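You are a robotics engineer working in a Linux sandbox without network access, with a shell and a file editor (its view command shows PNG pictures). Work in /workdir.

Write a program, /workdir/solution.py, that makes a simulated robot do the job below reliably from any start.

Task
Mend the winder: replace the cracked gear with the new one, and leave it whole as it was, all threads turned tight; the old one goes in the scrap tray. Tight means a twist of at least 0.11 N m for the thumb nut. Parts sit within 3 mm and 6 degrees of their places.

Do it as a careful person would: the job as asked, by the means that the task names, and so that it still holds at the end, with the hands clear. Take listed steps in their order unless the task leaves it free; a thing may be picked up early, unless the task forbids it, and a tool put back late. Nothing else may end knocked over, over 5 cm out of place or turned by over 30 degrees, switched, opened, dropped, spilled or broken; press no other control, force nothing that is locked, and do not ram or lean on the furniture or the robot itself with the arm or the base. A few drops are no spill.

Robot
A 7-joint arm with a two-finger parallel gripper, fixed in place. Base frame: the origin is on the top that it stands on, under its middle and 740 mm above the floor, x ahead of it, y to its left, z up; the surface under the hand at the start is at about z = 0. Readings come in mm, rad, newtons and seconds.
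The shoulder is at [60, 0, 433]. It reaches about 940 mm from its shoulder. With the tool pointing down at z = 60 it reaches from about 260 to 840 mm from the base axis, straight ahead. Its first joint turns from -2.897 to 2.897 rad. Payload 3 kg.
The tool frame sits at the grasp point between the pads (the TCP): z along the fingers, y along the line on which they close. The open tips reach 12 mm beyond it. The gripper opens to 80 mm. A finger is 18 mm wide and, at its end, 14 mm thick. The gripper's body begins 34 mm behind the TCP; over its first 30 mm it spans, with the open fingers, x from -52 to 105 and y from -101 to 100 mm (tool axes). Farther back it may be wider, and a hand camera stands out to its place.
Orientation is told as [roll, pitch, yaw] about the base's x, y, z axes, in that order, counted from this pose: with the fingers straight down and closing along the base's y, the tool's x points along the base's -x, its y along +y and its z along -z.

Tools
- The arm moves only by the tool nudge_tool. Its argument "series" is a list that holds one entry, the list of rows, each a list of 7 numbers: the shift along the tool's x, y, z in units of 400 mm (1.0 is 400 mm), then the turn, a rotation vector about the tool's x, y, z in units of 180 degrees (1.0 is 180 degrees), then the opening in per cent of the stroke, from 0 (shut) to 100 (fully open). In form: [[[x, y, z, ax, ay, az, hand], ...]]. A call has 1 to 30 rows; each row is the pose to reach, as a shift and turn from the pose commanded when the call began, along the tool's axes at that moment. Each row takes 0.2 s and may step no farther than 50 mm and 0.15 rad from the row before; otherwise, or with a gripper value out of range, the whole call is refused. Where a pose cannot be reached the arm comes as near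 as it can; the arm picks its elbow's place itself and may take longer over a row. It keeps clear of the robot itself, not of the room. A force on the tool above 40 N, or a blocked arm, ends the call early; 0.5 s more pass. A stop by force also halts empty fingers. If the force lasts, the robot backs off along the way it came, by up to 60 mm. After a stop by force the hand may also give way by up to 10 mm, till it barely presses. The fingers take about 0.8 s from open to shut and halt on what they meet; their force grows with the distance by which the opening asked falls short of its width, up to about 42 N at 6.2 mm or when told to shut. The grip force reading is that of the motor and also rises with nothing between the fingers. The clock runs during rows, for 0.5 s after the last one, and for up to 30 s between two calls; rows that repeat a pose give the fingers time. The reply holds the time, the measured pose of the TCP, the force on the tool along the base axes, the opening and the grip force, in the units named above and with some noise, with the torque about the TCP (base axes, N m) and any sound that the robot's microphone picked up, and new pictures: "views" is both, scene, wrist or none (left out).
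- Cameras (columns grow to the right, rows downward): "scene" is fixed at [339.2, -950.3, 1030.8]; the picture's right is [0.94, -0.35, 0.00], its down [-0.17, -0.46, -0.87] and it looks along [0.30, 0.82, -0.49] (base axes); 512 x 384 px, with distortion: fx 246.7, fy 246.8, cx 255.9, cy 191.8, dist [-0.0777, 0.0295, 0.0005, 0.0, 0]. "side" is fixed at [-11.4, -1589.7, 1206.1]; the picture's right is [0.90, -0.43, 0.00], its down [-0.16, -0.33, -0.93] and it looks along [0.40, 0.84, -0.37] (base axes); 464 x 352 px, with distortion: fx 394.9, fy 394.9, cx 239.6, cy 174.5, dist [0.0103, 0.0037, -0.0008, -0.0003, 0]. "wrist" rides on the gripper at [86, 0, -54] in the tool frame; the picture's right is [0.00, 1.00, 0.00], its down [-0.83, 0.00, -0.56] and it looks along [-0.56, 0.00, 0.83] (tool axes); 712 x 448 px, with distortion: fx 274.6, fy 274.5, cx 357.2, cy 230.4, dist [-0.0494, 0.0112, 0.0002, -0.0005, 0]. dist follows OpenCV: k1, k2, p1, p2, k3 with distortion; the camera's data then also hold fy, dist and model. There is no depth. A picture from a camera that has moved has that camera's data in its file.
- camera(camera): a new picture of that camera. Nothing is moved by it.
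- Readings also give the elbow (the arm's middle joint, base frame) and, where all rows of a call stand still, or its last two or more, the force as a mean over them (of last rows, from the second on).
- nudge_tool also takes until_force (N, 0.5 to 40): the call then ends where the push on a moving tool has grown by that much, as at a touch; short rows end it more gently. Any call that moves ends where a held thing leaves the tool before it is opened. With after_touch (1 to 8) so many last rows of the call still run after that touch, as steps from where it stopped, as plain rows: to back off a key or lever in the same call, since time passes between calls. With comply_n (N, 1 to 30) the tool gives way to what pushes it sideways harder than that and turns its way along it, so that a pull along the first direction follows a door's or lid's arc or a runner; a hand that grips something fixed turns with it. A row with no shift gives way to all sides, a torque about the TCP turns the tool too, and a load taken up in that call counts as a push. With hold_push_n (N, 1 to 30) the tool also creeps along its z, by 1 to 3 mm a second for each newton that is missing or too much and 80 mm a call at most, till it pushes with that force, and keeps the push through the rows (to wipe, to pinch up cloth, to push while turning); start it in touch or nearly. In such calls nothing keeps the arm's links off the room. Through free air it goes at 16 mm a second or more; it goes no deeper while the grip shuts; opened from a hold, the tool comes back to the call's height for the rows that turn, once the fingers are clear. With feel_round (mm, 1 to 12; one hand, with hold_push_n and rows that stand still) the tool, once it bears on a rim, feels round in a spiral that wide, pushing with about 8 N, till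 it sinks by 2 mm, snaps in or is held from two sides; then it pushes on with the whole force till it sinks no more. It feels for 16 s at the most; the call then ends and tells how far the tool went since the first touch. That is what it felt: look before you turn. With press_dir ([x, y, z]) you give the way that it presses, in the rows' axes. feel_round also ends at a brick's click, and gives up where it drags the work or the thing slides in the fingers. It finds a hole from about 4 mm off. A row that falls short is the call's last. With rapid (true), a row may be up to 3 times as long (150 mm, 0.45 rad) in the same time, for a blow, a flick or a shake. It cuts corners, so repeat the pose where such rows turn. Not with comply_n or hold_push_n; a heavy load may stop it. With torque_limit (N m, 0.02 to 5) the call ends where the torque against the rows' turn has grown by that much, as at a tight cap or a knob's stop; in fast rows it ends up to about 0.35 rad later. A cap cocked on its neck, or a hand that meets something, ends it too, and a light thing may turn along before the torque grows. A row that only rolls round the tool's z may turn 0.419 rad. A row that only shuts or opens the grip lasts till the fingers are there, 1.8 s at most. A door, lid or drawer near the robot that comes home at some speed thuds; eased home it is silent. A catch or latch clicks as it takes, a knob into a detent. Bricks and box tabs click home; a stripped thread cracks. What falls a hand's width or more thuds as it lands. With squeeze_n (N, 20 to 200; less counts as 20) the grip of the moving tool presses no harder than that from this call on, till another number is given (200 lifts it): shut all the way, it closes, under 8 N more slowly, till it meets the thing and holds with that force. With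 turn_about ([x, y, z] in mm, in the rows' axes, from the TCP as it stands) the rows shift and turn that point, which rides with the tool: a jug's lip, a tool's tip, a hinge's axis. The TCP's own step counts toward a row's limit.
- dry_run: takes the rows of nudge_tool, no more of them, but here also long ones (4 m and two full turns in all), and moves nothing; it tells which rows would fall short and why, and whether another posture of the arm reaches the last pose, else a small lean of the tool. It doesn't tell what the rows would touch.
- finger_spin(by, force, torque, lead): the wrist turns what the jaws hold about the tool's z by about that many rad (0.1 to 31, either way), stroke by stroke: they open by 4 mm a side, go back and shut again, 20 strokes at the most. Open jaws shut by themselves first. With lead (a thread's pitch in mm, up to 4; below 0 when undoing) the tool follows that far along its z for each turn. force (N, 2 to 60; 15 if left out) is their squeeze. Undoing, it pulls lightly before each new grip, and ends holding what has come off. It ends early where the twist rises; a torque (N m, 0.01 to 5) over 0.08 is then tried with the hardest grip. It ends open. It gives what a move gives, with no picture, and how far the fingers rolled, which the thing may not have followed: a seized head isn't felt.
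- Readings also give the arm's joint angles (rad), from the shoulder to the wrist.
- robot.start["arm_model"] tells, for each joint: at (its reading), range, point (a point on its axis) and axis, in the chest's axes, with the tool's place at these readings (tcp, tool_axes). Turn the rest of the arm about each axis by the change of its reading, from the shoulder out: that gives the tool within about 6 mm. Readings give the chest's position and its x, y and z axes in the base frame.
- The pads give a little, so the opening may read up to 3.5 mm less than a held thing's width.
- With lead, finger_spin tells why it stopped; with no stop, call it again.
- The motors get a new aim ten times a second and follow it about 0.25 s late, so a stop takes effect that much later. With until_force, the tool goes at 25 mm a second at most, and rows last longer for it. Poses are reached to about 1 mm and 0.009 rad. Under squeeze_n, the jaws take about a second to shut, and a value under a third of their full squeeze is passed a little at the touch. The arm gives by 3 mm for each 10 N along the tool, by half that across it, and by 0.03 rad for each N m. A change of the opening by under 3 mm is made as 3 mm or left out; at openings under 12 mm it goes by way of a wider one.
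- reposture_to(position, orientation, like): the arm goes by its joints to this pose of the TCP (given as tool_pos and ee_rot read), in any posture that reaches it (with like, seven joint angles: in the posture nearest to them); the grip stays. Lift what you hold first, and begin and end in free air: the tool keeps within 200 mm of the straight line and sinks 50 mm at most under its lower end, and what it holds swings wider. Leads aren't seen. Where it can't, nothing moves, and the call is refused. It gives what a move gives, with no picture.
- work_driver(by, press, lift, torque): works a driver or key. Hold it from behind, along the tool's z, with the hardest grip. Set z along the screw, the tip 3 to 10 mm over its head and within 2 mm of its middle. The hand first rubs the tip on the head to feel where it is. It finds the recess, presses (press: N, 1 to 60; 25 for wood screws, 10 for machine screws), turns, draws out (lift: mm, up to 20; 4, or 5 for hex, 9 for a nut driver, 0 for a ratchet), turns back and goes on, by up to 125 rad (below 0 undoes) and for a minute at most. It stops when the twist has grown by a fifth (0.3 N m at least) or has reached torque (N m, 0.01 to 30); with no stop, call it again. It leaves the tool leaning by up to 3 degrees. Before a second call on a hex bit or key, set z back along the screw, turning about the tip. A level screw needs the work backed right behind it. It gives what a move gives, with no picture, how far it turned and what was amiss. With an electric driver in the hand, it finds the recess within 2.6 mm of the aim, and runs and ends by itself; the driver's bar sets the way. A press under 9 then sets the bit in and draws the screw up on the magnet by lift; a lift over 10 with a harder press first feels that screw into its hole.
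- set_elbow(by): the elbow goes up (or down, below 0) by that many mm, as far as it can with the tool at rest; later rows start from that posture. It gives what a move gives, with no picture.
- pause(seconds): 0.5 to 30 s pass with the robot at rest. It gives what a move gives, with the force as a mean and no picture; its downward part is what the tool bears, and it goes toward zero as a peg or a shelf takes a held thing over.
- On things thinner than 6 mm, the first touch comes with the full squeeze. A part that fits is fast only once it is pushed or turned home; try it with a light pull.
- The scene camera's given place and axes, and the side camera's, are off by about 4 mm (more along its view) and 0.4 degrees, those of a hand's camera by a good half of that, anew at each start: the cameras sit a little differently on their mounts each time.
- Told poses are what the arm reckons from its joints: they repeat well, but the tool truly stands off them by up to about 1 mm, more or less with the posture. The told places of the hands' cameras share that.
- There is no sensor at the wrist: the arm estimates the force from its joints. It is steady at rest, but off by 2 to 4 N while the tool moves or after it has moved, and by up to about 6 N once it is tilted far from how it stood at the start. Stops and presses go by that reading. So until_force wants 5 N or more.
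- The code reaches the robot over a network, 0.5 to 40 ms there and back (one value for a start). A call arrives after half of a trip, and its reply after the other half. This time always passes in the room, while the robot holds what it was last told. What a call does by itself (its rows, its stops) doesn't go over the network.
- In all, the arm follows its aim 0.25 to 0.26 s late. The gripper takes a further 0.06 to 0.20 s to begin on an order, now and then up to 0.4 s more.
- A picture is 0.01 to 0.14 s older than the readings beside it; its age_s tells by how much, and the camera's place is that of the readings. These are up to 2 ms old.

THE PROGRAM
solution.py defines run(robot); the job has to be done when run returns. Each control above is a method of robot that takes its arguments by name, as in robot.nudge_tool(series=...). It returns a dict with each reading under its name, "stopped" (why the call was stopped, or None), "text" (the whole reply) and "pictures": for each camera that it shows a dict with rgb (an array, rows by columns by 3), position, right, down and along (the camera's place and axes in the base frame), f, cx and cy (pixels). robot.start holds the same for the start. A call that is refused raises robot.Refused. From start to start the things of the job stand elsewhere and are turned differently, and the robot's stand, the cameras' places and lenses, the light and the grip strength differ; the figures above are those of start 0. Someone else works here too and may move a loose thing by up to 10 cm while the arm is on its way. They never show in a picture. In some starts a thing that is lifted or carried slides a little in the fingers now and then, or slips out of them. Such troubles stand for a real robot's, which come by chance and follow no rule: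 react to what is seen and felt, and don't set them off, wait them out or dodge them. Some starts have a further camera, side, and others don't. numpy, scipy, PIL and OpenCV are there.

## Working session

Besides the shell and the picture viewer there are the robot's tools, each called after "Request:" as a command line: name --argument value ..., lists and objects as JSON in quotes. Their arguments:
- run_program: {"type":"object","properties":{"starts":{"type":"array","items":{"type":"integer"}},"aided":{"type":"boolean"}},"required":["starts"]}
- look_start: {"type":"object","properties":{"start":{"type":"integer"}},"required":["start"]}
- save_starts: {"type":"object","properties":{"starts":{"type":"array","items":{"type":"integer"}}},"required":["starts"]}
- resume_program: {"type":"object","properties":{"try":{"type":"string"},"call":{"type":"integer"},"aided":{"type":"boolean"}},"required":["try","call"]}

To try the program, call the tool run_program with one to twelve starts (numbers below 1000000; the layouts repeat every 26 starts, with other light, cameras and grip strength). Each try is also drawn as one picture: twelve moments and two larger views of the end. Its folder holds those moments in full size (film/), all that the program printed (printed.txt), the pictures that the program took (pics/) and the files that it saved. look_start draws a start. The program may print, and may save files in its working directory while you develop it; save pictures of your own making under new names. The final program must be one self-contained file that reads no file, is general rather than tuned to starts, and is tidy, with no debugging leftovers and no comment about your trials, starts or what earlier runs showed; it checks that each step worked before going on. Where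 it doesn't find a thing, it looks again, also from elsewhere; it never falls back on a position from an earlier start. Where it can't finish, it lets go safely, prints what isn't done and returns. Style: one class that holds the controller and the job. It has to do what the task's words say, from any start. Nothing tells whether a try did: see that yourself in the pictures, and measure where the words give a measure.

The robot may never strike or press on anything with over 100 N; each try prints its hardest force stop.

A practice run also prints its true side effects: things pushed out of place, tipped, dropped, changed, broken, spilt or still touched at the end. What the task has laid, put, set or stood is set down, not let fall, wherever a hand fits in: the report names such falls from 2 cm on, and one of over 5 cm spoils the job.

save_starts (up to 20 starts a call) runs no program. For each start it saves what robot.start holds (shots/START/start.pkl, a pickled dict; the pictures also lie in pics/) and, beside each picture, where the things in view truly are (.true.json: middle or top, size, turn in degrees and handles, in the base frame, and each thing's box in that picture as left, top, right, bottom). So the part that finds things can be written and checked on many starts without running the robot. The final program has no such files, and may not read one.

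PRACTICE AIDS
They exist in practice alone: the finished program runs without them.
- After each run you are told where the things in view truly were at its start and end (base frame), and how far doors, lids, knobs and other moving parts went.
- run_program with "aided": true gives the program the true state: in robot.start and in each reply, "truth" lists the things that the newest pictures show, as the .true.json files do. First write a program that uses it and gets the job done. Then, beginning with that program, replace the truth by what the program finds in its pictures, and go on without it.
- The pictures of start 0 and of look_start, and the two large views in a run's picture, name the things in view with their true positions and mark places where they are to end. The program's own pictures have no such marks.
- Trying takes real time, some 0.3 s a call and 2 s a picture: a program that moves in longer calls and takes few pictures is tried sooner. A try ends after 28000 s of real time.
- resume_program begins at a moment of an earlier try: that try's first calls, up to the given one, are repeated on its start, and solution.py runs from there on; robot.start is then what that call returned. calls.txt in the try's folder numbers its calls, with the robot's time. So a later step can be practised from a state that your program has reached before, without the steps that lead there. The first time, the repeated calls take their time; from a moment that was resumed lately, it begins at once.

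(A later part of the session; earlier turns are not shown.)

```bash
cd /workdir; sed -n 275,535p src/d_job.py
```

```text
            guesses = rummage(views, thing.shape, self.placed(name), self.table, middle, radius)
            results = [self.measure(name, views, FALLEN, guess) for guess in guesses]
        results = [result for result in results if result.match >= FOUND
                   and corners_of(Record(shape=thing.shape, pose=result.pose))[:, 2].min() > -5]
        if not results:
            return False
        thing.pose = max(results, key=lambda result: result.match * result.found).pose
        if name == 'nut':
            self.examine_nut()
        if tilt_of(thing.pose) < 0.12 and abs(thing.pose[2, 3]) < 3:
            thing.pose = upright([*thing.pose[:2, 3], 0], yaw_of(thing.pose))
        return True

    def examine_nut(self):
        """The nut looks much the same whichever way up; close pictures tell on which of its faces it rests."""
        nut, centred = self.things['nut'], pose([0, 0, -9], turn([0, 0, np.pi / 8]))
        middle = apply(nut.pose, [0, 0, 9])
        views = [self.overview(middle + turn([0, 0, bearing_of(middle)]) @ [0, side, 0], middle[2] + 70)
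                 for side in (-70, 70, 0)]
        rests = [(0, 0), (np.pi, 0)] + [(np.pi / 2, yaw) for yaw in np.arange(12) * np.pi / 6]
        results = [self.measure('nut', views, LOOSE, upright(middle, yaw) @ pose(axes=turn([tilt, 0, 0])) @ centred)
                   for tilt, yaw in rests]
        nut.pose = max(results, key=lambda result: result.match * result.found).pose

    def measure_load(self):
        """Measures how the held part sits in the fingers."""
        name, view = self.held, self.look()
        thing = self.things[name]
        result = self.measure(name, [view], LOOSE, reaches=(12, 8, 4, 2, 2))
        if result.match < FOUND:
            raise Trouble(f'the {name} does not sit well in the fingers')
        thing.pose = result.pose
        if name == 'new gear':
            self.square_up(view)
        self.in_hand = np.linalg.inv(self.tool) @ thing.pose
        return view

    def survey(self):
        """Looks over the table from above till the winder, the new gear and the tray are found."""
        self.grip(80)
        self.rise(max(SURVEY_HEIGHT - self.tool[2, 3], 0))
        missing, views, fresh = ['winder', 'new gear', 'tray'], [], self.overviews()
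        for number in range(20):
            if number == len(views):
                views += islice(fresh, 1)
            for view in views[number:number + 1]:
                for name in list(missing):
                    glimpse = self.seek(name, view, view.camera[:3, 3], 550)
                    if glimpse.match > 0.6 * FOUND:
                        views.append(self.overview(glimpse.pose[:3, 3]))
                        result = self.seek(name, views[-1], glimpse.pose[:3, 3], 120)
                        if result.match >= FOUND:
                            self.things[name].pose = result.pose
                            missing.remove(name)
            if not missing:
                self.chart_table(views)
                return self.find_leaflet(views)
        raise Trouble(f'the {missing[0]} was not found')

    def study_winder(self):
        """Measures the winder, and with it the camera's true place on the hand, from several sides."""
        winder = self.things['winder']
        winder.pose = upright([*winder.pose[:2, 3], 0], yaw_of(winder.pose))
        above = apply(winder.pose, [-35, 0, 180])
        self.heading = min(yaw_of(winder.pose) + np.array([0, np.pi]),
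                           key=lambda heading: abs(to_polar(hand_pose(above, heading))[5] - 0.3))
        views = [self.look_from(hand_pose(above, self.heading + swing, lean))
                 for swing, lean in ((0, -0.45), (-0.8, 0), (0, 0.1), (0.8, 0))]
        result = fit(views, winder, self.placed('winder'), (6, 6, 0.01, 1e-4, 1e-4, 0.1), (12, 8, 4, 2, 2), self.mount)
        if result.match < FOUND:
            raise Trouble('the winder could not be measured')
        self.mount, winder.pose = result.mount, None
        self.things['plate'].pose = self.things['guide'].pose = result.pose
        for name in FITTED:
            self.things[name].pose = result.pose @ at_rest(name, self.things[name].seat)
        for name, thing in self.things.items():
            if hasattr(thing, 'seat'):
                self.seats[name] = upright(apply(result.pose, thing.seat), yaw_of(result.pose))

    # Taking and putting

    def grasps(self, name, goals):
        """Poses of the hand at a part and at one of its goals, each pair with its cost, the easiest first."""
        thing, heights, plans = self.things[name], self.relief(name), []
        others, itself = height_map(self.placed(name)), widened(height_map([thing]), 4)
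        points, choices = hand_points(thing.width + 20), thing.usual
        if self.has_fallen(name):
            slopes = np.abs(thing.slanted[:, :, 1] @ thing.pose[2])
            choices = thing.slanted[slopes < slopes.min() + 0.25]
        for hold in choices:
            grasp = thing.pose @ hold
            if grasp[2, 2] < -0.5:
                cost, end = min(((effort(heights, goal @ hold, points), goal @ hold) for goal in goals),
                                key=itemgetter(0))
                cost -= min(clearance(others, grasp, points), clearance(itself, grasp, HAND_UNDERSIDE), 0)
                cost += sum(10 for distance, angle in (apart(grasp, other) for other in self.blocked)
                            if distance < 15 and angle < 0.4)
                plans.append((cost + effort(heights, grasp, points), grasp, end))
        return sorted(plans, key=itemgetter(0))

    def plan_grasp(self, name, goals):
        """The easiest pose of the hand at a part from which it can also be brought to one of its goals."""
        for _, grasp, end in self.grasps(name, goals)[:25]:
            if self.can_reach(backed(grasp, 60), grasp, raised(grasp, 60), raised(end, 60), end):
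                return grasp
        raise Trouble(f'the {name} is out of reach')

    def hover(self, name):
        """How far the hand stands back from a grasp, to see the part with the fingers well clear of it."""
        thing = self.things[name]
        return corners_of(thing)[:, 2].max() - apply(thing.pose, thing.grasp)[2] + 45

    def pick(self, name, goals):
        thing, fallen = self.things[name], self.has_fallen(name)
        for _ in range(4):
            if name == 'new gear' and radius_of(thing.pose[:3, 3]) > REACH:
                self.draw_nearer(name)
            grasp, expected = self.plan_grasp(name, goals), thing.pose
            self.grip(thing.width + 24)
            self.travel(backed(grasp, self.hover(name)))
            if self.locate(name):
                better = thing.pose @ np.linalg.inv(expected) @ grasp
                if apart(better, grasp)[0] < 8 and self.close_in(name, better):
                    self.take_hold(name)
                    return self.lift_out(name)
            if self.has_fallen(name) != fallen:
                raise Trouble(f'the {name} lies differently')
        raise Trouble(f'the fingers did not get round the {name}')

    def close_in(self, name, grasp):
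        """Puts the open fingers round a part and tells whether it is between them."""
        thing, hover = self.things[name], self.hover(name)
        if self.move(backed(grasp, hover - 28), 15) or self.move(grasp, 4, until_force=8):
            self.blocked.append(grasp)
        else:
            result = self.measure(name, [self.look()])
            shift = apply(result.pose, thing.grasp) - apply(thing.pose, thing.grasp)
            if result.match >= FOUND and np.linalg.norm(shift) < 5:
                thing.pose, miss = result.pose, grasp[:3, 3] + shift - self.tool[:3, 3]
                if np.linalg.norm(miss[:2]) > 0.8:
                    self.move(pose(miss) @ self.tool)
                return True
        self.move(backed(grasp, hover), 15)
        return False

    def take_hold(self, name):
        thing = self.things[name]
        self.grip(0)
        if abs(self.reply['finger_gap'] - thing.width) > 4:
            raise Trouble(f'the fingers missed the {name}')
        if name == 'bobbin' and self.on_axle(name, thing.pose):
            self.reckon_pinion()
        self.held, self.in_hand = name, np.linalg.inv(self.tool) @ thing.pose
        self.measure_load()

    def reckon_pinion(self):
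        """The bobbin's teeth are hidden; how it is turned on its axle follows from the gear that drives it."""
        bobbin, yaw = self.things['bobbin'], yaw_of(self.seats['bobbin'])
        name = next(name for name in ('cracked gear', 'new gear') if self.on_axle(name, self.things[name].pose))
        turned = wrap(yaw_of(self.measure(name, [self.look()]).pose) - yaw, 2 * np.pi / GEAR_TEETH)
        bobbin.pose = upright(bobbin.pose[:3, 3], yaw - turned * GEAR_TEETH / PINION_TEETH)

    def lift_out(self, name):
        """Lifts the load straight off its axle, or off the table and out from under the stand."""
        thing, seat = self.things[name], self.seats[name]
        position = thing.pose[:3, 3]
        if self.on_axle(name, thing.pose):
            if tilt_of(thing.pose) > 0.04:
                self.bring(upright([*seat[:2, 3], max(position[2], seat[2, 3] + 2)], yaw_of(thing.pose)), 1.5)
            for _ in range(3):
                if not self.rise(seat[2, 3] + thing.entry + 8 - thing.pose[2, 3], 3, until_force=15):
                    return
            raise Trouble(f'the {name} does not come off')
        self.rise(15, 5)
        away = off_stand(position)
        short = np.linalg.norm(corners_of(thing)[:, :2] - position[:2], axis=1).max() + 20 - np.linalg.norm(away)
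        if short > 0:
            self.move(pose(away / np.linalg.norm(away) * short) @ self.tool, 8)

    def carry(self, goals, height):
        """Brings the load over the easiest of its goals; returns that goal and the view from there."""
        heights, points = self.relief(), hand_points(self.things[self.held].width + 20)
        for _ in range(3):
            to_tool = np.linalg.inv(self.in_hand)
            ranked = sorted(goals, key=lambda goal: effort(heights, goal @ to_tool, points))
            goal = next((goal for goal in ranked[:12]
                         if self.can_reach(raised(goal @ to_tool, height), goal @ to_tool)), None)
            if goal is None:
                raise Trouble(f'the place for the {self.held} is out of reach')
            self.travel(raised(goal @ to_tool, height))
            view = self.measure_load()
            distance, angle = apart(self.things[self.held].pose, raised(goal, height))
            if distance < 8 and angle < 0.15:
                return goal, view
        raise Trouble(f'the {self.held} keeps shifting in the fingers')

    def bring(self, goal, step=10, **options):
        """Moves the load straight to a pose and tells whether it was stopped on the way."""
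        return self.move(goal @ np.linalg.inv(self.in_hand), step, **options)

    def let_go(self):
        name, self.held = self.held, None
        self.grip(self.things[name].width + 14)
        self.rise(self.hover(name), 12)

    def set_down(self, goal):
        """Lowers the load, which hangs over its goal, till it stands, and lets go of it."""
        name = self.held
        self.bring(raised(goal, 6), 4, until_force=8)
        self.bring(raised(goal, -4), 1, until_force=6)
        if self.things[name].pose[2, 3] - goal[2, 3] > 8:
            self.blocked.append(goal)
            self.rise(30)
            raise Trouble(f'something is in the way of the {name}')
        self.let_go()
        self.things[name].pose = goal
        self.locate(name)

    def free_places(self, name, rest=np.eye(4)):
        """Poses for a part on a clear patch of the table, near the winder and out of the new gear's way."""
        points, heights = MAP_POINTS[::2, ::2].reshape(-1, 3), self.relief(name)
        to_axle, to_gear, *to_blocked = (np.linalg.norm((points - place[:3, 3])[:, :2], axis=1) for place in (
            self.seats['new gear'], self.things['new gear'].pose, *self.blocked))
        to_tall, to_edge = (read_map(distance_to(mask), points) for mask in (self.clutter > 40, ~self.table))
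        shortfalls = (20 * (74 - read_map(self.room(name), points)), 20 * (150 - to_axle), 20 * (115 - to_tall),
                      8 * (np.abs(radius_of(points) - 490) - 190), 2 * (125 - to_edge),
                      4 * (250 - to_gear) * (name != 'new gear'), *(20 * (80 - distance) for distance in to_blocked))
        costs = to_axle + np.maximum(shortfalls, 0).sum(0)
        hands = {k: hand_pose(points[k] + [0, 0, 18], bearing_of(points[k])) for k in np.argsort(costs)[:2000]}
        spot = points[min(hands, key=lambda k: costs[k] + 20 * max(20 - headroom(heights, hands[k]), 0))]
        corners = corners_of(Record(shape=self.things[name].shape, pose=rest))
        foot = np.append((corners.min(0) + corners.max(0))[:2] / 2, corners[:, 2].min())
        return [upright(spot, yaw) @ pose(-foot) @ rest for yaw in np.arange(16) * np.pi / 8]

    def places_in_tray(self):
        """Poses for the gear on the tray's floor: in its middle, unless the stand overhangs that."""
        tray = self.things['tray'].pose
        spots = [apply(tray, [x, y, TRAY_FLOOR]) for x in (0, -11, 11) for y in (0, -11, 11)]
        spot = max(spots, key=lambda point: min(np.linalg.norm(off_stand(point)), 85))
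        return [upright(spot, yaw) for yaw in np.arange(16) * np.pi / 8]

    def places_on_axle(self, name):
        """Poses for a part on the winder; the held nut's is the one from which a stroke begins."""
        thing, seat = self.things[name], self.seats[name]
        if name == self.held == 'nut':
            return [upright(seat[:3, 3], yaw_of(thing.pose) + self.heading + SWING - heading_of(self.tool))]
        return [seat @ upright((0, 0, 0), 2 * np.pi * k / thing.symmetry) for k in range(thing.symmetry)]

    def has_fallen(self, name):
        place = self.things[name].pose
        return name != self.held and tilt_of(place) > 0.3 and not self.on_axle(name, place)

    def stand_up(self, name):
        """Tips a fallen part toward upright as far as the hand can; out of a tight corner it is moved as it lies."""
        thing = self.things[name]
        hinge = max((hold[:3, 1] for hold in thing.slanted), key=np.cross(thing.pose[2, :3], [0, 0, 1]).dot)
        righted = self.free_places(name, pose(axes=turn(hinge * max(tilt_of(thing.pose) - thing.most_turn, 0))))
        lying = [goal for goal in self.free_places(name, pose(axes=thing.pose[:3, :3]))
                 if np.cos(np.arctan2(goal[1, 2], goal[0, 2]) - bearing_of(goal[:3, 3])) < -0.4]
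        costs = [min((plan[0] for plan in self.grasps(name, goals)), default=np.inf) for goals in (righted, lying)]
        goals = lying if costs[0] > costs[1] + 8 else righted
```

```bash
cd /workdir; cat src/c_robot.py; cat dev/mk.sh; cat dev/w0.py; cat dev/run0.py; cat dev/sm.py
```

```text
# The robot

FIRST_JOINT = np.array([60.0, 0.0])
DOWN = np.diag([-1.0, 1.0, -1.0])
REACH = 762
SHOULDER_HEIGHT, UPPER_ARM, FOREARM, FOREARM_KINK = 433, 326.6, 392.8, 0.21
HAND_UNDERSIDE = np.array(
    [(x, y, -34) for x in (-26, -9, 9, 26) for y in np.linspace(-101, 101, 13)]
    + [(x, y, -51) for x in (-55, 45, 65, 85, 104) for y in np.linspace(-45, 45, 6)]
    + [(55 * np.cos(a), 55 * np.sin(a), z) for a in np.arange(8) * np.pi / 4 for z in (-110, -200)])
FOREARM_UNDERSIDE = np.array(
    [(back, *side) for back in (-55, 0, 55, 110) for side in ((-55, 35), (-25, 70), (30, 70), (90, 68), (132, 40))]
    + [(back, *side) for back in (170, 230, 300) for side in ((-55, 35), (0, 70), (75, 40))])
STAND_SPAN = np.array([(-200, -125), (150, 215)])
STAND = Record(shape=[block('finger', *STAND_SPAN.T, [(0, 70), (0, 100)])], pose=np.eye(4))


def hand_pose(position, heading, lean=0.0):
    """The tool pointing down with its camera facing along heading, and leaning its fingers that way."""
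    return pose(position, turn([0, 0, heading]) @ turn([0, -lean, 0]) @ DOWN)


def heading_of(tool):
    return yaw_of(tool[:3, :3] @ DOWN)


def backed(tool, distance):
    return tool @ pose([0, 0, -distance])


def bearing_of(point):
    return np.arctan2(point[1] - FIRST_JOINT[1], point[0] - FIRST_JOINT[0])


def radius_of(point):
    return np.linalg.norm(point[..., :2] - FIRST_JOINT, axis=-1)


def point_at(radius, bearing, height):
    return np.array([*(FIRST_JOINT + radius * np.array([np.cos(bearing), np.sin(bearing)])), height])


def to_polar(tool):
    """Radius, bearing, height, two tilts and the twist, which is counted within the last joint's range."""
    bearing = bearing_of(tool[:3, 3])
    axes = turn([0, 0, -bearing]) @ tool[:3, :3] @ DOWN
    tilt = np.array([-axes[1, 2], axes[0, 2], 0]) / np.sinc(tilt_of(axes) / np.pi)
    twist = wrap(yaw_of(turn(-tilt) @ axes) - np.pi / 4) + np.pi / 4
    return np.array([radius_of(tool[:3, 3]), bearing, tool[2, 3], tilt[0], tilt[1], twist])


def from_polar(polar):
    axes = turn([0, 0, polar[1]]) @ turn([polar[3], polar[4], 0]) @ turn([0, 0, polar[5]]) @ DOWN
    return pose(point_at(*polar[:3]), axes)


def paced(path, step):
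    """Points along a polar path that are a row apart."""
    poses = [from_polar(point) for point in path]
    progress = np.cumsum([0] + [max(distance / step, angle / 0.13) for distance, angle in map(apart, poses, poses[1:])])
    marks = np.linspace(0, progress[-1], int(progress[-1]) + 2)[1:]
    return np.column_stack([np.interp(marks, progress, column) for column in path.T])


def off_stand(point):
    """The level step from the robot's stand to a point."""
    return np.append(point[:2] - np.clip(point[:2], *STAND_SPAN), 0)


def clearance(heights, tool, points):
    """The least height above the map of points that ride with the tool."""
    points = apply(tool, points)
    return (points[:, 2] - read_map(heights, points)).min()


def hand_points(gap):
    """The low points of the hand with its fingertips, in the tool's frame."""
    tips = [(x, side * (gap / 2 + y), 12) for x in (-9, 9) for y in (0, 14) for side in (-1, 1)]
    return np.concatenate([HAND_UNDERSIDE, tips])


def wrist_of(tool):
    flange = apply(tool, [0, 0, -207])
    outward = np.cross(tool[:3, 2], turn([0, 0, bearing_of(flange)])[:, 1])
    return flange - 88 * outward / np.linalg.norm(outward)


def cramp(tool):
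    """By how much the wrist would be nearer to the shoulder than the folded elbow allows."""
    return max(220 - np.linalg.norm(wrist_of(tool) - point_at(0, 0, SHOULDER_HEIGHT)), 0)


def posture(tool):
    """The wrist's frame (back along the forearm, left, down), and how far the tool is bent down and left from there."""
    wrist = wrist_of(tool)
    out, up = radius_of(wrist), wrist[2] - SHOULDER_HEIGHT
    span = np.hypot(out, up)
    corner = np.arccos(min((span ** 2 + FOREARM ** 2 - UPPER_ARM ** 2) / (2 * FOREARM * span), 1))
    axes = turn([0, 0, bearing_of(wrist)]) @ turn([0, np.arctan2(out, up) + corner + FOREARM_KINK - np.pi / 2, 0]) @ DOWN
    back, left, down = tool[:3, 2] @ axes
    return pose(wrist, axes), np.arctan2(down, -back), left


def strain(heights, tool):
    """A cost for a wrist that is too low, too far out or bent too far, and for a forearm too near to something."""
    wrist, down, left = posture(tool)
    span = np.linalg.norm(wrist[:3, 3] - point_at(0, 0, SHOULDER_HEIGHT))
    return (0.1 * max(110 - wrist[2, 3], 0) + 0.1 * max(span - 705, 0) + 15 * max(abs(left) - 0.4 - down, 0)
            + 0.3 * max(15 - headroom(heights, tool), 0))


def headroom(heights, tool):
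    """The forearm's least height above the map; it rolls as the tool leans aside."""
    wrist, down, left = posture(tool)
    roll = np.arctan2(-left, max(down, 0) + 0.2)
    return clearance(heights, wrist @ pose(axes=turn([roll, 0, 0])), FOREARM_UNDERSIDE)


def lack_of_height(heights, tool, points):
    """By how much the hand has to rise for its points and the forearm to pass safely over the map."""
    return max(22 - clearance(heights, tool, points), 15 - headroom(heights, tool))


def eased(tool):
    """A pose for looking, moved away from the robot till the arm has room."""
    return from_polar(to_polar(tool) + [1.3 * cramp(tool), 0, 0, 0, 0, 0])


def effort(heights, tool, points):
    """A cost for a pose of the hand: awkward for the arm, or with its points too near to something."""
    twist, tilt = to_polar(tool)[5], tilt_of(tool[:3, :3] @ DOWN)
    return (abs(twist - 0.2) + 8 * max(abs(twist - np.pi / 4) - 2.3, 0) + tilt + 2 * tilt ** 2
            + 0.04 * cramp(raised(tool, 45)) + strain(heights, tool) + 0.7 * max(3 - clearance(heights, tool, points), 0))


# The job's things

def holds(point, rise, headings, leans, depths=(0,)):
    """Poses of the hand round a point of a part; the more it leans, the more the point rises."""
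    return np.array([backed(hand_pose(np.add(point, [0, 0, rise * abs(lean)]), heading, lean), depth)
                     for heading in headings for lean in leans for depth in depths])


def part(shape, seat, entry, grasp, width, symmetry, usual, slanted, most_turn):
    """A part of the winder.

    seat: its place on the plate; entry: how far above that it meets its axle; grasp, width: where the fingers
    close, and on what width; symmetry: how many of its yaws are as good as one another; usual, slanted: its holds
    when it stands and when it has fallen over; most_turn: how far the hand can tip it in one of the latter.
    """
    return Record(shape=shape, seat=np.array(seat, float), entry=entry, grasp=np.array(grasp, float), width=width,
                  symmetry=symmetry, usual=usual, slanted=slanted, most_turn=most_turn, pose=None)


def known_things():
    any_way, flats, leans = np.arange(-12, 12) * np.pi / 12, (np.arange(8) + 0.5) * np.pi / 4, (0, -0.3, -0.55)
    hub, spindle, handle, lobes, slants = (0, 0, 26), (0, 0, 95), (45.3, 0, 35), (0, 0, 18), np.linspace(-3, 3, 41)
    gear = (0, 0, 21), 54, hub, 29.5, 4, holds(hub, 6, any_way, leans), holds(hub, 6, any_way, slants[16:25]), 1.4
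    things = {
        'cracked gear': part(gear_shape('yellow', 'hole'), *gear),
        'new gear': part(gear_shape('white', 'bore'), *gear),
        'bobbin': part(bobbin_shape(), (-81, 0, 21), 49, spindle, 32, 1, holds(spindle, 0, any_way, [0]),
                       holds(spindle, -6, any_way, slants, (0, 5)), 1.3),
        'crank': part(crank_shape(), (0, 0, 56.3), 18.5, handle, 17.5, 1, holds(handle, -6, any_way[5:20], (*leans, 0.3, 0.55)),
                      holds(handle, -6, any_way, slants, (0, 5, 9)), 1.3),
        'nut': part(nut_shape(), (0, 0, 67), 8, lobes, 25.4, 8, holds(lobes, 0, flats, [0]),
                    holds(lobes, -5.5, flats, slants, (0, 4, 8)), 1.1),
        'plate': Record(shape=plate_shape(), symmetry=1, pose=None),
        'guide': Record(shape=[lathe('steel', [(13, 18.5), (13, 92)], (-162, 0), 8)], pose=None),
        'tray': Record(shape=tray_shape(), symmetry=1, pose=None),
        'leaflet': Record(shape=leaflet_shape(), pose=None)}
    whole = sum((moved(things[name].shape, at_rest(name, things[name].seat)) for name in FITTED), plate_shape())
    return dict(things, winder=Record(shape=whole, symmetry=1, pose=None))


def tipped(angle):
    """The crank, drooping over the edge of the gear's hub."""
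    return pose([14.5, 0, 0], turn([0, angle, 0])) @ pose([-14.5, 0, 0])


def at_rest(name, seat):
    """A part's pose on the plate."""
    return pose(seat) @ tipped(0.07 if name == 'crank' else 0)


FITTED = ('cracked gear', 'bobbin', 'crank', 'nut')
SURVEY_HEIGHT = 380
TRAY_FLOOR = 4
PITCH = 1.0
GEAR_TEETH, PINION_TEETH = 40, 14
SWING = np.pi / 4
MOST_STROKES = 40
LIGHT_SQUEEZE, FULL_SQUEEZE = 20, 200
TIGHT = 0.3
ATTEMPTS = 5
RIPPLE = {'cracked gear': np.pi / 20, 'new gear': np.pi / 20, 'nut': np.pi / 4}
FOUND = 0.55
ROUGH = (30, 30, 0.1, 0.001, 0.001, 0.2)
RESTING = (6, 6, 0.7, 0.004, 0.004, 0.15)
LOOSE = (3, 3, 3, 0.08, 0.08, 0.15)
FALLEN = (5, 5, 5, 0.2, 0.2, 0.2)


class Trouble(Exception):
    """A step did not work; it may be tried again."""


#!/bin/bash
cd /workdir; cat src/[a-d]_*.py > solution.py
[ "$1" = clean ] || cat dev/w0.py dev/${1:-run0}.py >> solution.py
python -m py_compile solution.py


# ---- development wrapper
import pickle, time, os, glob, traceback, sys
np.set_printoptions(precision=2, suppress=True, linewidth=200)
LOG = open('log.txt', 'w', buffering=1)
def log(*a): print(*a, file=LOG)
def show(p): return 'None' if p is None else f'({p[0,3]:.1f},{p[1,3]:.1f},{p[2,3]:.1f} y{np.degrees(yaw_of(p)):.1f} t{np.degrees(tilt_of(p)):.1f})'
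LIMIT = [900]; VERBOSE = [0]
class Counting:
    def __init__(s, robot, n): s.r = robot; s.n = n; s.start = robot.start; s.Refused = robot.Refused
    def __getattr__(s, name):
        def call(**kw):
            s.n += 1
            if s.n > LIMIT[0]: raise SystemExit('too many calls')
            r = getattr(s.r, name)(**kw)
            if VERBOSE[0] and name != 'dry_run':
                log(f'   <{s.n}> t{r["time"]:.1f} n{len(kw.get("series", [[]])[0])}', r['tool_pos'], 'yaw %.1f' % np.degrees(r['ee_rot'][2]), 'gap', r['finger_gap'], 'F', r['force'], 'T', r['ft_torque'][2], 'grip', r['grip_force'], str(r.get('stopped') or '')[:60])
            elif name != 'dry_run' and (r.get('stopped') or any(w in r['text'] for w in ('short', 'sound', 'heard', 'thud', 'click', 'crack'))):
                log(f'   [{s.n}] {name}', {k: v for k, v in kw.items() if k != 'series'}, 'STOP' if r.get('stopped') else '', ' | '.join(x for x in r['text'].split('\n') if not x.startswith(('chest', 'elbow', 'joint', 'stops so', 'time', 'grip_f', 'ee_rot', 'pict', 'ft_t', 'finger_gap')))[:330])
            return r
        return call
class Dev(WinderMender):
    def log(self, *a): log(f'[{self.robot.n} t{self.reply["time"]:.0f}]', *a)
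    def truth(self, name):
        name = {'nut': 'thumb nut', 'tray': 'scrap tray', 'winder': 'cracked gear'}.get(name, name)
        for t in self.reply.get('truth') or []:
            if t['name'] == name: return f"true {t.get('centre', t.get('top'))} y{t['yaw']} t{t.get('tilt')}"
        return ''
    def look(self):
        view = super().look()
        pickle.dump(dict(pic=self.reply['pictures']['wrist'], tool=self.tool, gap=self.reply['finger_gap'], mount=self.mount, truth=self.reply.get('truth'),
                         poses={n: t.pose for n, t in self.things.items()}, held=self.held), open(f'v{self.robot.n:03d}.pkl', 'wb'))
        view.number = self.robot.n
        return view
    def measure(self, name, views, spread=None, guess=None, reaches=(8, 4, 2, 2)):
        r = super().measure(name, views, spread, guess, reaches)
        g = self.things[name].pose if guess is None else guess
        self.best = max(self.best, r.match) if getattr(self, 'quiet', 0) else 0
        if not getattr(self, 'quiet', 0): self.log(f'  measure {name} v{views[0].number} {r.match:.2f}', show(r.pose), 'moved', r.pose[:3, 3] - g[:3, 3], self.truth(name))
        return r
    def seek(self, name, view, *a, **k):
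        self.quiet = 1; r = super().seek(name, view, *a, **k); self.quiet = 0
        self.log(f'  seek {name} v{view.number} {r.match:.2f}', show(r.pose), self.truth(name))
        return r
    def travel(self, target):
        try: super().travel(target)
        finally: self.log('  travel', to_polar(target), 'q', np.array(self.reply['joint angles']))
    def plan_grasp(self, name, *a):
        g = super().plan_grasp(name, *a); self.log('  grasp', name, to_polar(g), 'hold', show(np.linalg.inv(self.things[name].pose) @ g @ pose(axes=DOWN))); return g
    def examine(self, name, middle, radius):
        self.quiet = 1; t = time.process_time(); ok = super().examine(name, middle, radius); self.quiet = 0
        self.log(f'  examine {name} v{self.robot.n} {ok} best {self.best:.2f}', middle, radius, show(self.things[name].pose), self.truth(name), 'cpu %.1f' % (time.process_time() - t)); self.best = 0
        return ok
    best = 0
    def find_leaflet(self, views):
        t = time.process_time(); super().find_leaflet(views); self.log('  leaflet', show(self.things['leaflet'].pose), self.truth('leaflet'), 'cpu %.1f' % (time.process_time() - t))
    def attempt(self, step, *a):
        def logged(*a):
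            try: step(*a)
            except (Trouble, self.robot.Refused) as e:
                self.log('TROUBLE', e); raise
        t = time.process_time()
        ok = super().attempt(logged, *a)
        names = [s[1:] for s in self.steps()]
        if ok and (step, *a) in names:
            self.save(names.index((step, *a))); log('   cpu', round(time.process_time() - t, 1), 'mount', self.mount[:3, 3])
        return ok
    first = 0
    def pull_tight(self):
        VERBOSE[0] = 1; r = super().pull_tight(); VERBOSE[0] = 0
        return r
    def let_go(self):
        self.log('  let go', self.held, show(self.things[self.held].pose), self.reply['force'], self.reply['ft_torque'], self.reply['joint angles'])
        super().let_go()
    def save(self, k):
        pickle.dump(dict(step=k, n=self.robot.n, time=self.reply['time'], state={a: v for a, v in self.__dict__.items() if a not in ('robot', 'reply', 'things')},
                         poses={n: t.pose for n, t in self.things.items()}), open(f'state{k}.pkl', 'wb'))
        self.log(f'=== step {k} done')
def revive(robot):
    m = Dev(Counting(robot, 0)); k = 0
    if robot.start['time'] > 0:
        start = os.getcwd().split('_')[-1]
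        for f in sorted(glob.glob(f'/workdir/runs/*_{start}/state*.pkl'), reverse=True):
            d = pickle.load(open(f, 'rb'))
            if abs(d['time'] - robot.start['time']) < 1.5 and np.linalg.norm(d['state']['tool'][:3, 3] - robot.start['tool_pos']) < 3:
                m.__dict__.update(d['state']); k = d['step'] + 1; m.robot.n = d['n']
                for n, p in d['poses'].items(): m.things[n].pose = p
                print('revived', f); break
        else: raise SystemExit('no state')
    return m, k
def force_state(robot, f, n=0):
    m = Dev(Counting(robot, n)); d = pickle.load(open('/workdir/runs/' + f, 'rb'))
    m.__dict__.update(d['state'])
    for k, p in d['poses'].items(): m.things[k].pose = p
    m.take_reading(robot.start); m.opening = robot.start['finger_gap']
    return m
def run(robot):
    m, first = revive(robot)
    steps = m.steps()[first:]
    while steps and m.attempt(*steps[0][1:]): steps.pop(0)
    m.withdraw()
    print('LEFT', [s[0] for s in steps]); m.log('LEFT', [s[0] for s in steps])
"summary of the latest n runs"
import sys,glob,re,os
n=int(sys.argv[1]) if len(sys.argv)>1 else 1
for d in sorted(glob.glob('/workdir/runs/[0-9]*'))[-n:]:
    if not os.path.exists(d+'/log.txt'): print(d,'no log'); continue
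    L=open(d+'/log.txt').read().split('\n')
    steps=[re.search(r't(\d+)',l).group(1) for l in L if '=== step' in l]
    ms=sorted((float(m.group(3)),m.group(1),m.group(2)) for l in L for m in [re.search(r'measure (.*?) (v\d+) (\d\.\d+)',l)] if m)
    print('##',os.path.basename(d),'steps',' '.join(steps),'| low',' '.join(f'{b[:7]}:{c}:{a}' for a,b,c in ms[:4]))
    shown=0
    for l in L:
        if 'TROUBLE' in l or 'LEFT' in l or 'passed its limit' in l or 'short' in l or 'thud' in l or 'examine' in l or 'DROP' in l:
            shown+=1
            if shown<=int(os.environ.get('N',12)): print('    ',l[:190])
    print('    ',open(d+'/printed.txt').read().strip()[-120:].replace('\n',' / '))
```

```bash
cd /workdir; bash dev/mk.sh; ls runs/036_start33 | head -20; cat dev/last.sh; nproc; free -g
```

```text
calls.txt
film
film.png
log.txt
pics
printed.txt
solution.py
state0.pkl
state1.pkl
v005.pkl
v009.pkl
v013.pkl
v017.pkl
v020.pkl
v023.pkl
v026.pkl
v030.pkl
v034.pkl
v042.pkl
v043.pkl
#!/bin/bash
cd /workdir/runs; cut -c1-${2:-230} $(ls -d [0-9]*${1:+_start$1} | tail -1)/log.txt
2
               total        used        free      shared  buff/cache   available
Mem:               3           0           3           0           0           3
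Swap:              0           0           0
```

Request:
run_program --starts '[56,59,60,61]' --aided true

```text
start 56: the program ran to its end; ended at 678 s after 410 calls; force stops 0; side effects: none; picture: runs/037_start56/film.png
truly, at the start (base frame, mm): new gear middle [654.0, 581.0, 22.0], turned 20.0 degrees; bobbin middle [491.0, 264.0, 77.0], turned 45.0 degrees; crank middle [563.0, 337.0, 78.0], turned 45.0 degrees; thumb nut middle [548.0, 322.0, 76.0], turned 45.0 degrees; cracked gear middle [548.0, 322.0, 43.0], turned 45.0 degrees; scrap tray top [269.0, -71.0, 4.0], turned 45.0 degrees; leaflet middle [264.0, 455.0, 133.0], turned 7.0 degrees
truly, at the end (base frame, mm): new gear middle [548.0, 322.0, 43.0], turned 134.0 degrees; bobbin middle [490.0, 265.0, 77.0], turned 46.0 degrees; crank middle [563.0, 337.0, 78.0], turned 44.0 degrees; cracked gear middle [269.0, -74.0, 26.0], turned 0.0 degrees; scrap tray top [269.0, -71.0, 4.0], turned 45.0 degrees; scrap tray middle [269.0, -71.0, 11.0], turned 45.0 degrees
Trouble: the crank does not sit right.
The nut holds a twist of 0.34 N m.
LEFT []

start 59: the program ran to its end; ended at 619 s after 368 calls; force stops 0; side effects: none; picture: runs/037_start59/film.png
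truly, at the start (base frame, mm): new gear middle [828.0, -373.0, 22.0], turned 154.0 degrees; bobbin middle [534.0, -260.0, 77.0], turned 0.0 degrees; crank middle [637.0, -260.0, 78.0], turned 0.0 degrees; thumb nut middle [615.0, -260.0, 76.0], turned 0.0 degrees; cracked gear middle [615.0, -260.0, 43.0], turned 0.0 degrees; scrap tray top [140.0, -340.0, 4.0], turned 0.0 degrees; scrap tray middle [140.0, -340.0, 11.0], turned 0.0 degrees
truly, at the end (base frame, mm): new gear middle [615.0, -259.0, 43.0], turned -180.0 degrees; bobbin middle [534.0, -260.0, 77.0], turned -3.0 degrees; crank middle [636.0, -259.0, 78.0], turned 0.0 degrees; cracked gear middle [137.0, -339.0, 26.0], turned -45.0 degrees; scrap tray top [140.0, -340.0, 4.0], turned 0.0 degrees; scrap tray middle [140.0, -340.0, 11.0], turned 0.0 degrees
The nut holds a twist of 0.32 N m.
LEFT []

start 60: the program ran to its end; ended at 696 s after 445 calls; force stops 0; side effects: none; picture: runs/037_start60/film.png
truly, at the start (base frame, mm): new gear middle [170.0, -174.0, 22.0], turned 160.0 degrees; bobbin middle [358.0, 160.0, 77.0], turned -135.0 degrees; crank middle [285.0, 87.0, 78.0], turned -135.0 degrees; cracked gear middle [300.0, 103.0, 43.0], turned -135.0 degrees; scrap tray top [580.0, 495.0, 4.0], turned -135.0 degrees; leaflet middle [651.0, 109.0, 133.0], turned -135.0 degrees
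truly, at the end (base frame, mm): new gear middle [301.0, 103.0, 43.0], turned -135.0 degrees; bobbin middle [358.0, 160.0, 77.0], turned -135.0 degrees; crank middle [286.0, 87.0, 78.0], turned -135.0 degrees; cracked gear middle [579.0, 494.0, 26.0], turned -112.0 degrees; scrap tray top [580.0, 495.0, 4.0], turned -135.0 degrees; scrap tray middle [580.0, 495.0, 11.0], turned -135.0 degrees; leaflet middle [651.0, 109.0, 133.0], turned -135.0 degrees
The nut holds a twist of 0.47 N m.
LEFT []

start 61: the program ran to its end; ended at 642 s after 387 calls; force stops 0; side effects: none; picture: runs/037_start61/film.png
truly, at the start (base frame, mm): new gear middle [745.0, 391.0, 22.0], turned 45.0 degrees; bobbin middle [420.0, 123.0, 77.0], turned 45.0 degrees; crank middle [493.0, 196.0, 78.0], turned 45.0 degrees; thumb nut middle [477.0, 180.0, 76.0], turned 45.0 degrees; cracked gear middle [477.0, 180.0, 43.0], turned 45.0 degrees; scrap tray top [198.0, -212.0, 4.0], turned 45.0 degrees; leaflet middle [258.0, 334.0, 133.0], turned 60.0 degrees
truly, at the end (base frame, mm): new gear middle [477.0, 180.0, 43.0], turned 46.0 degrees; bobbin middle [420.0, 123.0, 77.0], turned 39.0 degrees; crank middle [492.0, 196.0, 78.0], turned 45.0 degrees; cracked gear middle [197.0, -213.0, 26.0], turned -45.0 degrees; scrap tray top [198.0, -212.0, 4.0], turned 45.0 degrees; scrap tray middle [198.0, -212.0, 11.0], turned 45.0 degrees
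The nut holds a twist of 0.50 N m.
LEFT []
```

```bash
cd /workdir; N=6 python dev/sm.py 4; grep -n -B22 -A25 "TROUBLE" runs/037_start56/log.txt | cut -c1-200
```

```text
## 037_start56 steps 32 52 208 237 268 304 375 406 459 659 676 | low cracked:v154:0.67 new gea:v198:0.74 crank:v144:0.78 crank:v256:0.78
     [272 t431] TROUBLE the crank does not sit right
     [410 t678] LEFT []
     Trouble: the crank does not sit right. / The nut holds a twist of 0.34 N m. / LEFT []
## 037_start59 steps 34 54 199 230 260 295 359 391 417 600 617 | low cracked:v151:0.51 crank:v141:0.73 crank:v252:0.73 crank:v265:0.73
     [368 t619] LEFT []
     The nut holds a twist of 0.32 N m. / LEFT []
## 037_start60 steps 56 82 232 266 296 332 375 408 437 678 694 | low tray:v207:0.77 crank:v267:0.8 nut:v144:0.8 crank:v169:0.82
     [445 t696] LEFT []
     The nut holds a twist of 0.47 N m. / LEFT []
## 037_start61 steps 45 66 217 246 276 312 373 404 429 622 640 | low cracked:v164:0.5 crank:v264:0.75 crank:v154:0.77 new gea:v223:0.77
     [387 t642] LEFT []
     The nut holds a twist of 0.50 N m. / LEFT []
91-[233 t379]   travel [468.43   0.23 156.91  -0.    -0.     0.16] q [ 0.4   0.35 -0.14  2.48  0.15  0.33 -0.27]
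92-[234 t380]   measure bobbin v234 0.96 (516.0,107.9,-0.1 y22.5 t0.0) moved [ 0.09 -0.29  0.02] true [515.0, 109.0, 56.0] y23.0 t0
93-[237 t384]   measure bobbin v237 0.94 (515.8,108.0,-0.4 y22.5 t0.1) moved [-0.17  0.13 -0.37] true [515.0, 109.0, 56.0] y23.0 t0
94-[239 t386]   measure bobbin v239 0.94 (515.9,106.9,-0.1 y22.5 t0.3) moved [ 0.04 -1.07  0.37] true [515.0, 108.0, 56.0] y23.0 t0
95-[243 t392]   travel [505.23   0.55 172.48  -0.01  -0.01   0.25] q [ 0.62  0.36 -0.07  2.38  0.04  0.4  -0.28]
96-[244 t392]   measure bobbin v244 0.84 (491.2,263.6,77.8 y45.4 t0.3) moved [-0.11 -0.36 -0.38] true [490.0, 264.0, 134.0] y46.0 t0
97-[248 t402]   measure bobbin v248 0.86 (491.4,264.2,21.0 y45.4 t0.2) moved [-0.13 -0.17  0.29] true [490.0, 265.0, 77.0] y46.0 t0
98-[248 t402]   let go bobbin (491.4,264.2,21.0 y45.4 t0.2) [0.2, 1.8, 0.9] [-0.41, -0.22, 0.31] [0.602, 0.518, -0.04, 2.34, 0.054, 0.271, -0.286]
99-[251 t406]   measure bobbin v251 0.91 (491.4,264.0,21.2 y45.4 t0.1) moved [ 0.05 -0.22  0.14] true [490.0, 265.0, 77.0] y46.0 t0
100-[251 t406] === step 7 done
101-   cpu 0.8 mount [ 0.66 -2.35  1.21]
102-[252 t406]   grasp crank [698.71   0.38  35.34  -0.    -0.     0.01] hold (45.3,0.0,35.0 y0.0 t0.0)
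103-[255 t410]   travel [698.67   0.38  90.05  -0.    -0.     0.01] q [ 0.5   0.97 -0.13  1.51  0.16  0.67 -0.09]
104-[256 t411]   measure crank v256 0.78 (666.1,244.9,0.5 y22.4 t0.1) moved [0.19 0.17 0.22] true [684.0, 253.0, 23.0] y22.0 t0
105-[259 t414]   measure crank v259 0.80 (666.0,244.5,0.5 y22.5 t0.3) moved [-0.07 -0.34 -0.04] true [684.0, 253.0, 23.0] y22.0 t0
106-[261 t417]   measure crank v261 0.79 (666.2,244.5,0.2 y21.7 t0.6) moved [ 0.14 -0.07 -0.32] true [684.0, 253.0, 23.0] y21.0 t0
107-[265 t422]   travel [629.21   0.6  117.83  -0.     0.01   0.2 ] q [ 0.65  0.73 -0.05  1.87  0.07  0.55 -0.25]
108-[266 t422]   measure crank v266 0.94 (548.0,320.6,83.4 y45.3 t0.5) moved [-0.73 -0.17  0.43] true [562.0, 336.0, 106.0] y45.0 t0
109-[266 t422]   measure new gear v266 0.96 (549.1,321.2,20.9 y135.5 t0.1) moved [ 0.15 -0.1  -0.26] true [548.0, 322.0, 43.0] y135.0 t0
110-[269 t428]   measure crank v269 0.85 (548.4,321.9,56.4 y45.2 t0.5) moved [-0.5  -0.12  0.22] true [562.0, 337.0, 79.0] y45.0 t1
111-[269 t428]   let go crank (548.4,321.9,56.4 y45.2 t0.5) [0.4, 1.1, -1.4] [-0.33, -0.03, 0.05] [0.637, 0.801, -0.038, 1.829, 0.073, 0.518, -0.26]
112-[272 t431]   measure crank v272 0.79 (548.7,321.7,63.7 y45.4 t25.9) moved [ 0.27 -0.2   7.23] true [568.0, 342.0, 74.0] y45.0 t25
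113:[272 t431] TROUBLE the crank does not sit right
114-[273 t431]   grasp crank [640.02   0.6   75.36  -0.08   0.45   0.19] hold (45.3,0.0,35.0 y0.0 t0.0)
115-[276 t435]   travel [664.6    0.61 126.72  -0.08   0.45   0.18] q [ 0.68  1.07 -0.08  1.14 -0.    1.38 -0.17]
116-[277 t436]   measure crank v277 0.87 (548.3,321.6,62.7 y45.3 t24.7) moved [-0.43 -0.09 -0.98] true [568.0, 342.0, 74.0] y45.0 t25
117-[280 t440]   measure crank v280 0.89 (548.2,321.4,62.7 y45.4 t25.5) moved [-0.08 -0.16  0.07] true [568.0, 342.0, 74.0] y45.0 t25
118-[282 t442]   measure crank v282 0.94 (548.0,321.3,63.1 y44.3 t26.6) moved [-0.17 -0.05  0.38] true [568.0, 342.0, 74.0] y44.0 t26
119-[287 t449]   travel [627.7    0.6  119.17   0.01  -0.03   0.21] q [ 0.64  0.72 -0.04  1.9   0.07  0.48 -0.26]
120-[288 t450]   measure crank v288 0.94 (549.1,322.0,82.6 y45.2 t0.6) moved [0.23 0.05 0.25] true [563.0, 337.0, 105.0] y45.0 t0
121-[288 t450]   measure new gear v288 0.97 (548.8,321.2,20.9 y134.4 t0.1) moved [-0.27  0.02  0.  ] true [548.0, 322.0, 43.0] y134.0 t0
122-[291 t455]   measure crank v291 0.88 (548.6,321.0,56.7 y44.1 t0.3) moved [0.08 0.54 0.09] true [562.0, 336.0, 79.0] y44.0 t1
123-[291 t455]   let go crank (548.6,321.0,56.7 y44.1 t0.3) [0.0, 1.2, -0.7] [-0.07, -0.19, 0.15] [0.63, 0.785, -0.033, 1.869, 0.08, 0.463, -0.253]
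124-[294 t459]   measure crank v294 0.80 (548.7,320.9,59.0 y44.3 t11.5) moved [ 0.05 -0.07  2.31] true [565.0, 339.0, 77.0] y44.0 t11
125-[294 t459] === step 8 done
126-   cpu 2.3 mount [ 0.66 -2.35  1.21]
127-[295 t459]   grasp nut [547.87   0.32  18.03   0.     0.    -0.31] hold (0.0,-0.0,18.0 y-22.5 t0.0)
128-[298 t464]   travel [547.88   0.32  63.08   0.     0.    -0.31] q [ 0.49  0.73 -0.14  2.12  0.3   0.31  0.09]
129-[299 t464]   measure nut v299 0.85 (580.2,171.9,0.2 y23.1 t0.0) moved [ 0.01 -0.    0.13] true [579.0, 173.0, 9.0] y23.0 t0
130-[302 t468]   measure nut v302 0.89 (580.0,171.8,0.7 y23.5 t0.1) moved [-0.25 -0.11  0.51] true [579.0, 173.0, 9.0] y23.0 t0
131-[304 t470]   measure nut v304 0.87 (580.0,171.1,0.8 y24.2 t0.7) moved [ 0.   -0.66  0.1 ] true [579.0, 172.0, 9.0] y23.0 t0
132-[308 t476]   travel [584.17   0.58 100.32  -0.01  -0.01   0.99] q [ 0.47  0.69  0.1   2.04 -0.18  0.41 -0.85]
133-[309 t477]   measure nut v309 0.88 (548.1,321.0,83.1 y113.4 t0.5) moved [-0.92 -0.48 -0.16] true [547.0, 322.0, 91.0] y112.0 t0
134-   [311] nudge_tool {'until_force': 6} STOP tool_pos: [548.6, 322.5, 91.2] | force: [0.6, -0.4, -1.3] | stopped in row 6: the force on the tool changed by as much as was asked; the commanded pose 
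135-[317 t490]   travel [584.47   0.58 121.51  -0.     0.     0.99] q [ 0.47  0.64  0.1   2.05 -0.14  0.46 -0.89]
136-[318 t490]   measure nut v318 0.87 (549.0,321.1,73.1 y20.7 t1.2) moved [ 0.82 -1.04 -0.4 ] true [548.0, 322.0, 81.0] y21.0 t0
137-[320 t494]   measure nut v320 0.88 (549.0,320.9,73.0 y21.5 t1.1) moved [ 0.   -0.13 -0.08] true [548.0, 322.0, 81.0] y21.0 t0
138-   [332] nudge_tool {'torque_limit': 0.21} STOP tool_pos: [548.2, 321.5, 89.1] | force: [-0.5, 1.5, -0.1] | stopped in row 7: the torque grew by the amount asked; the commanded pose is now the mea
```

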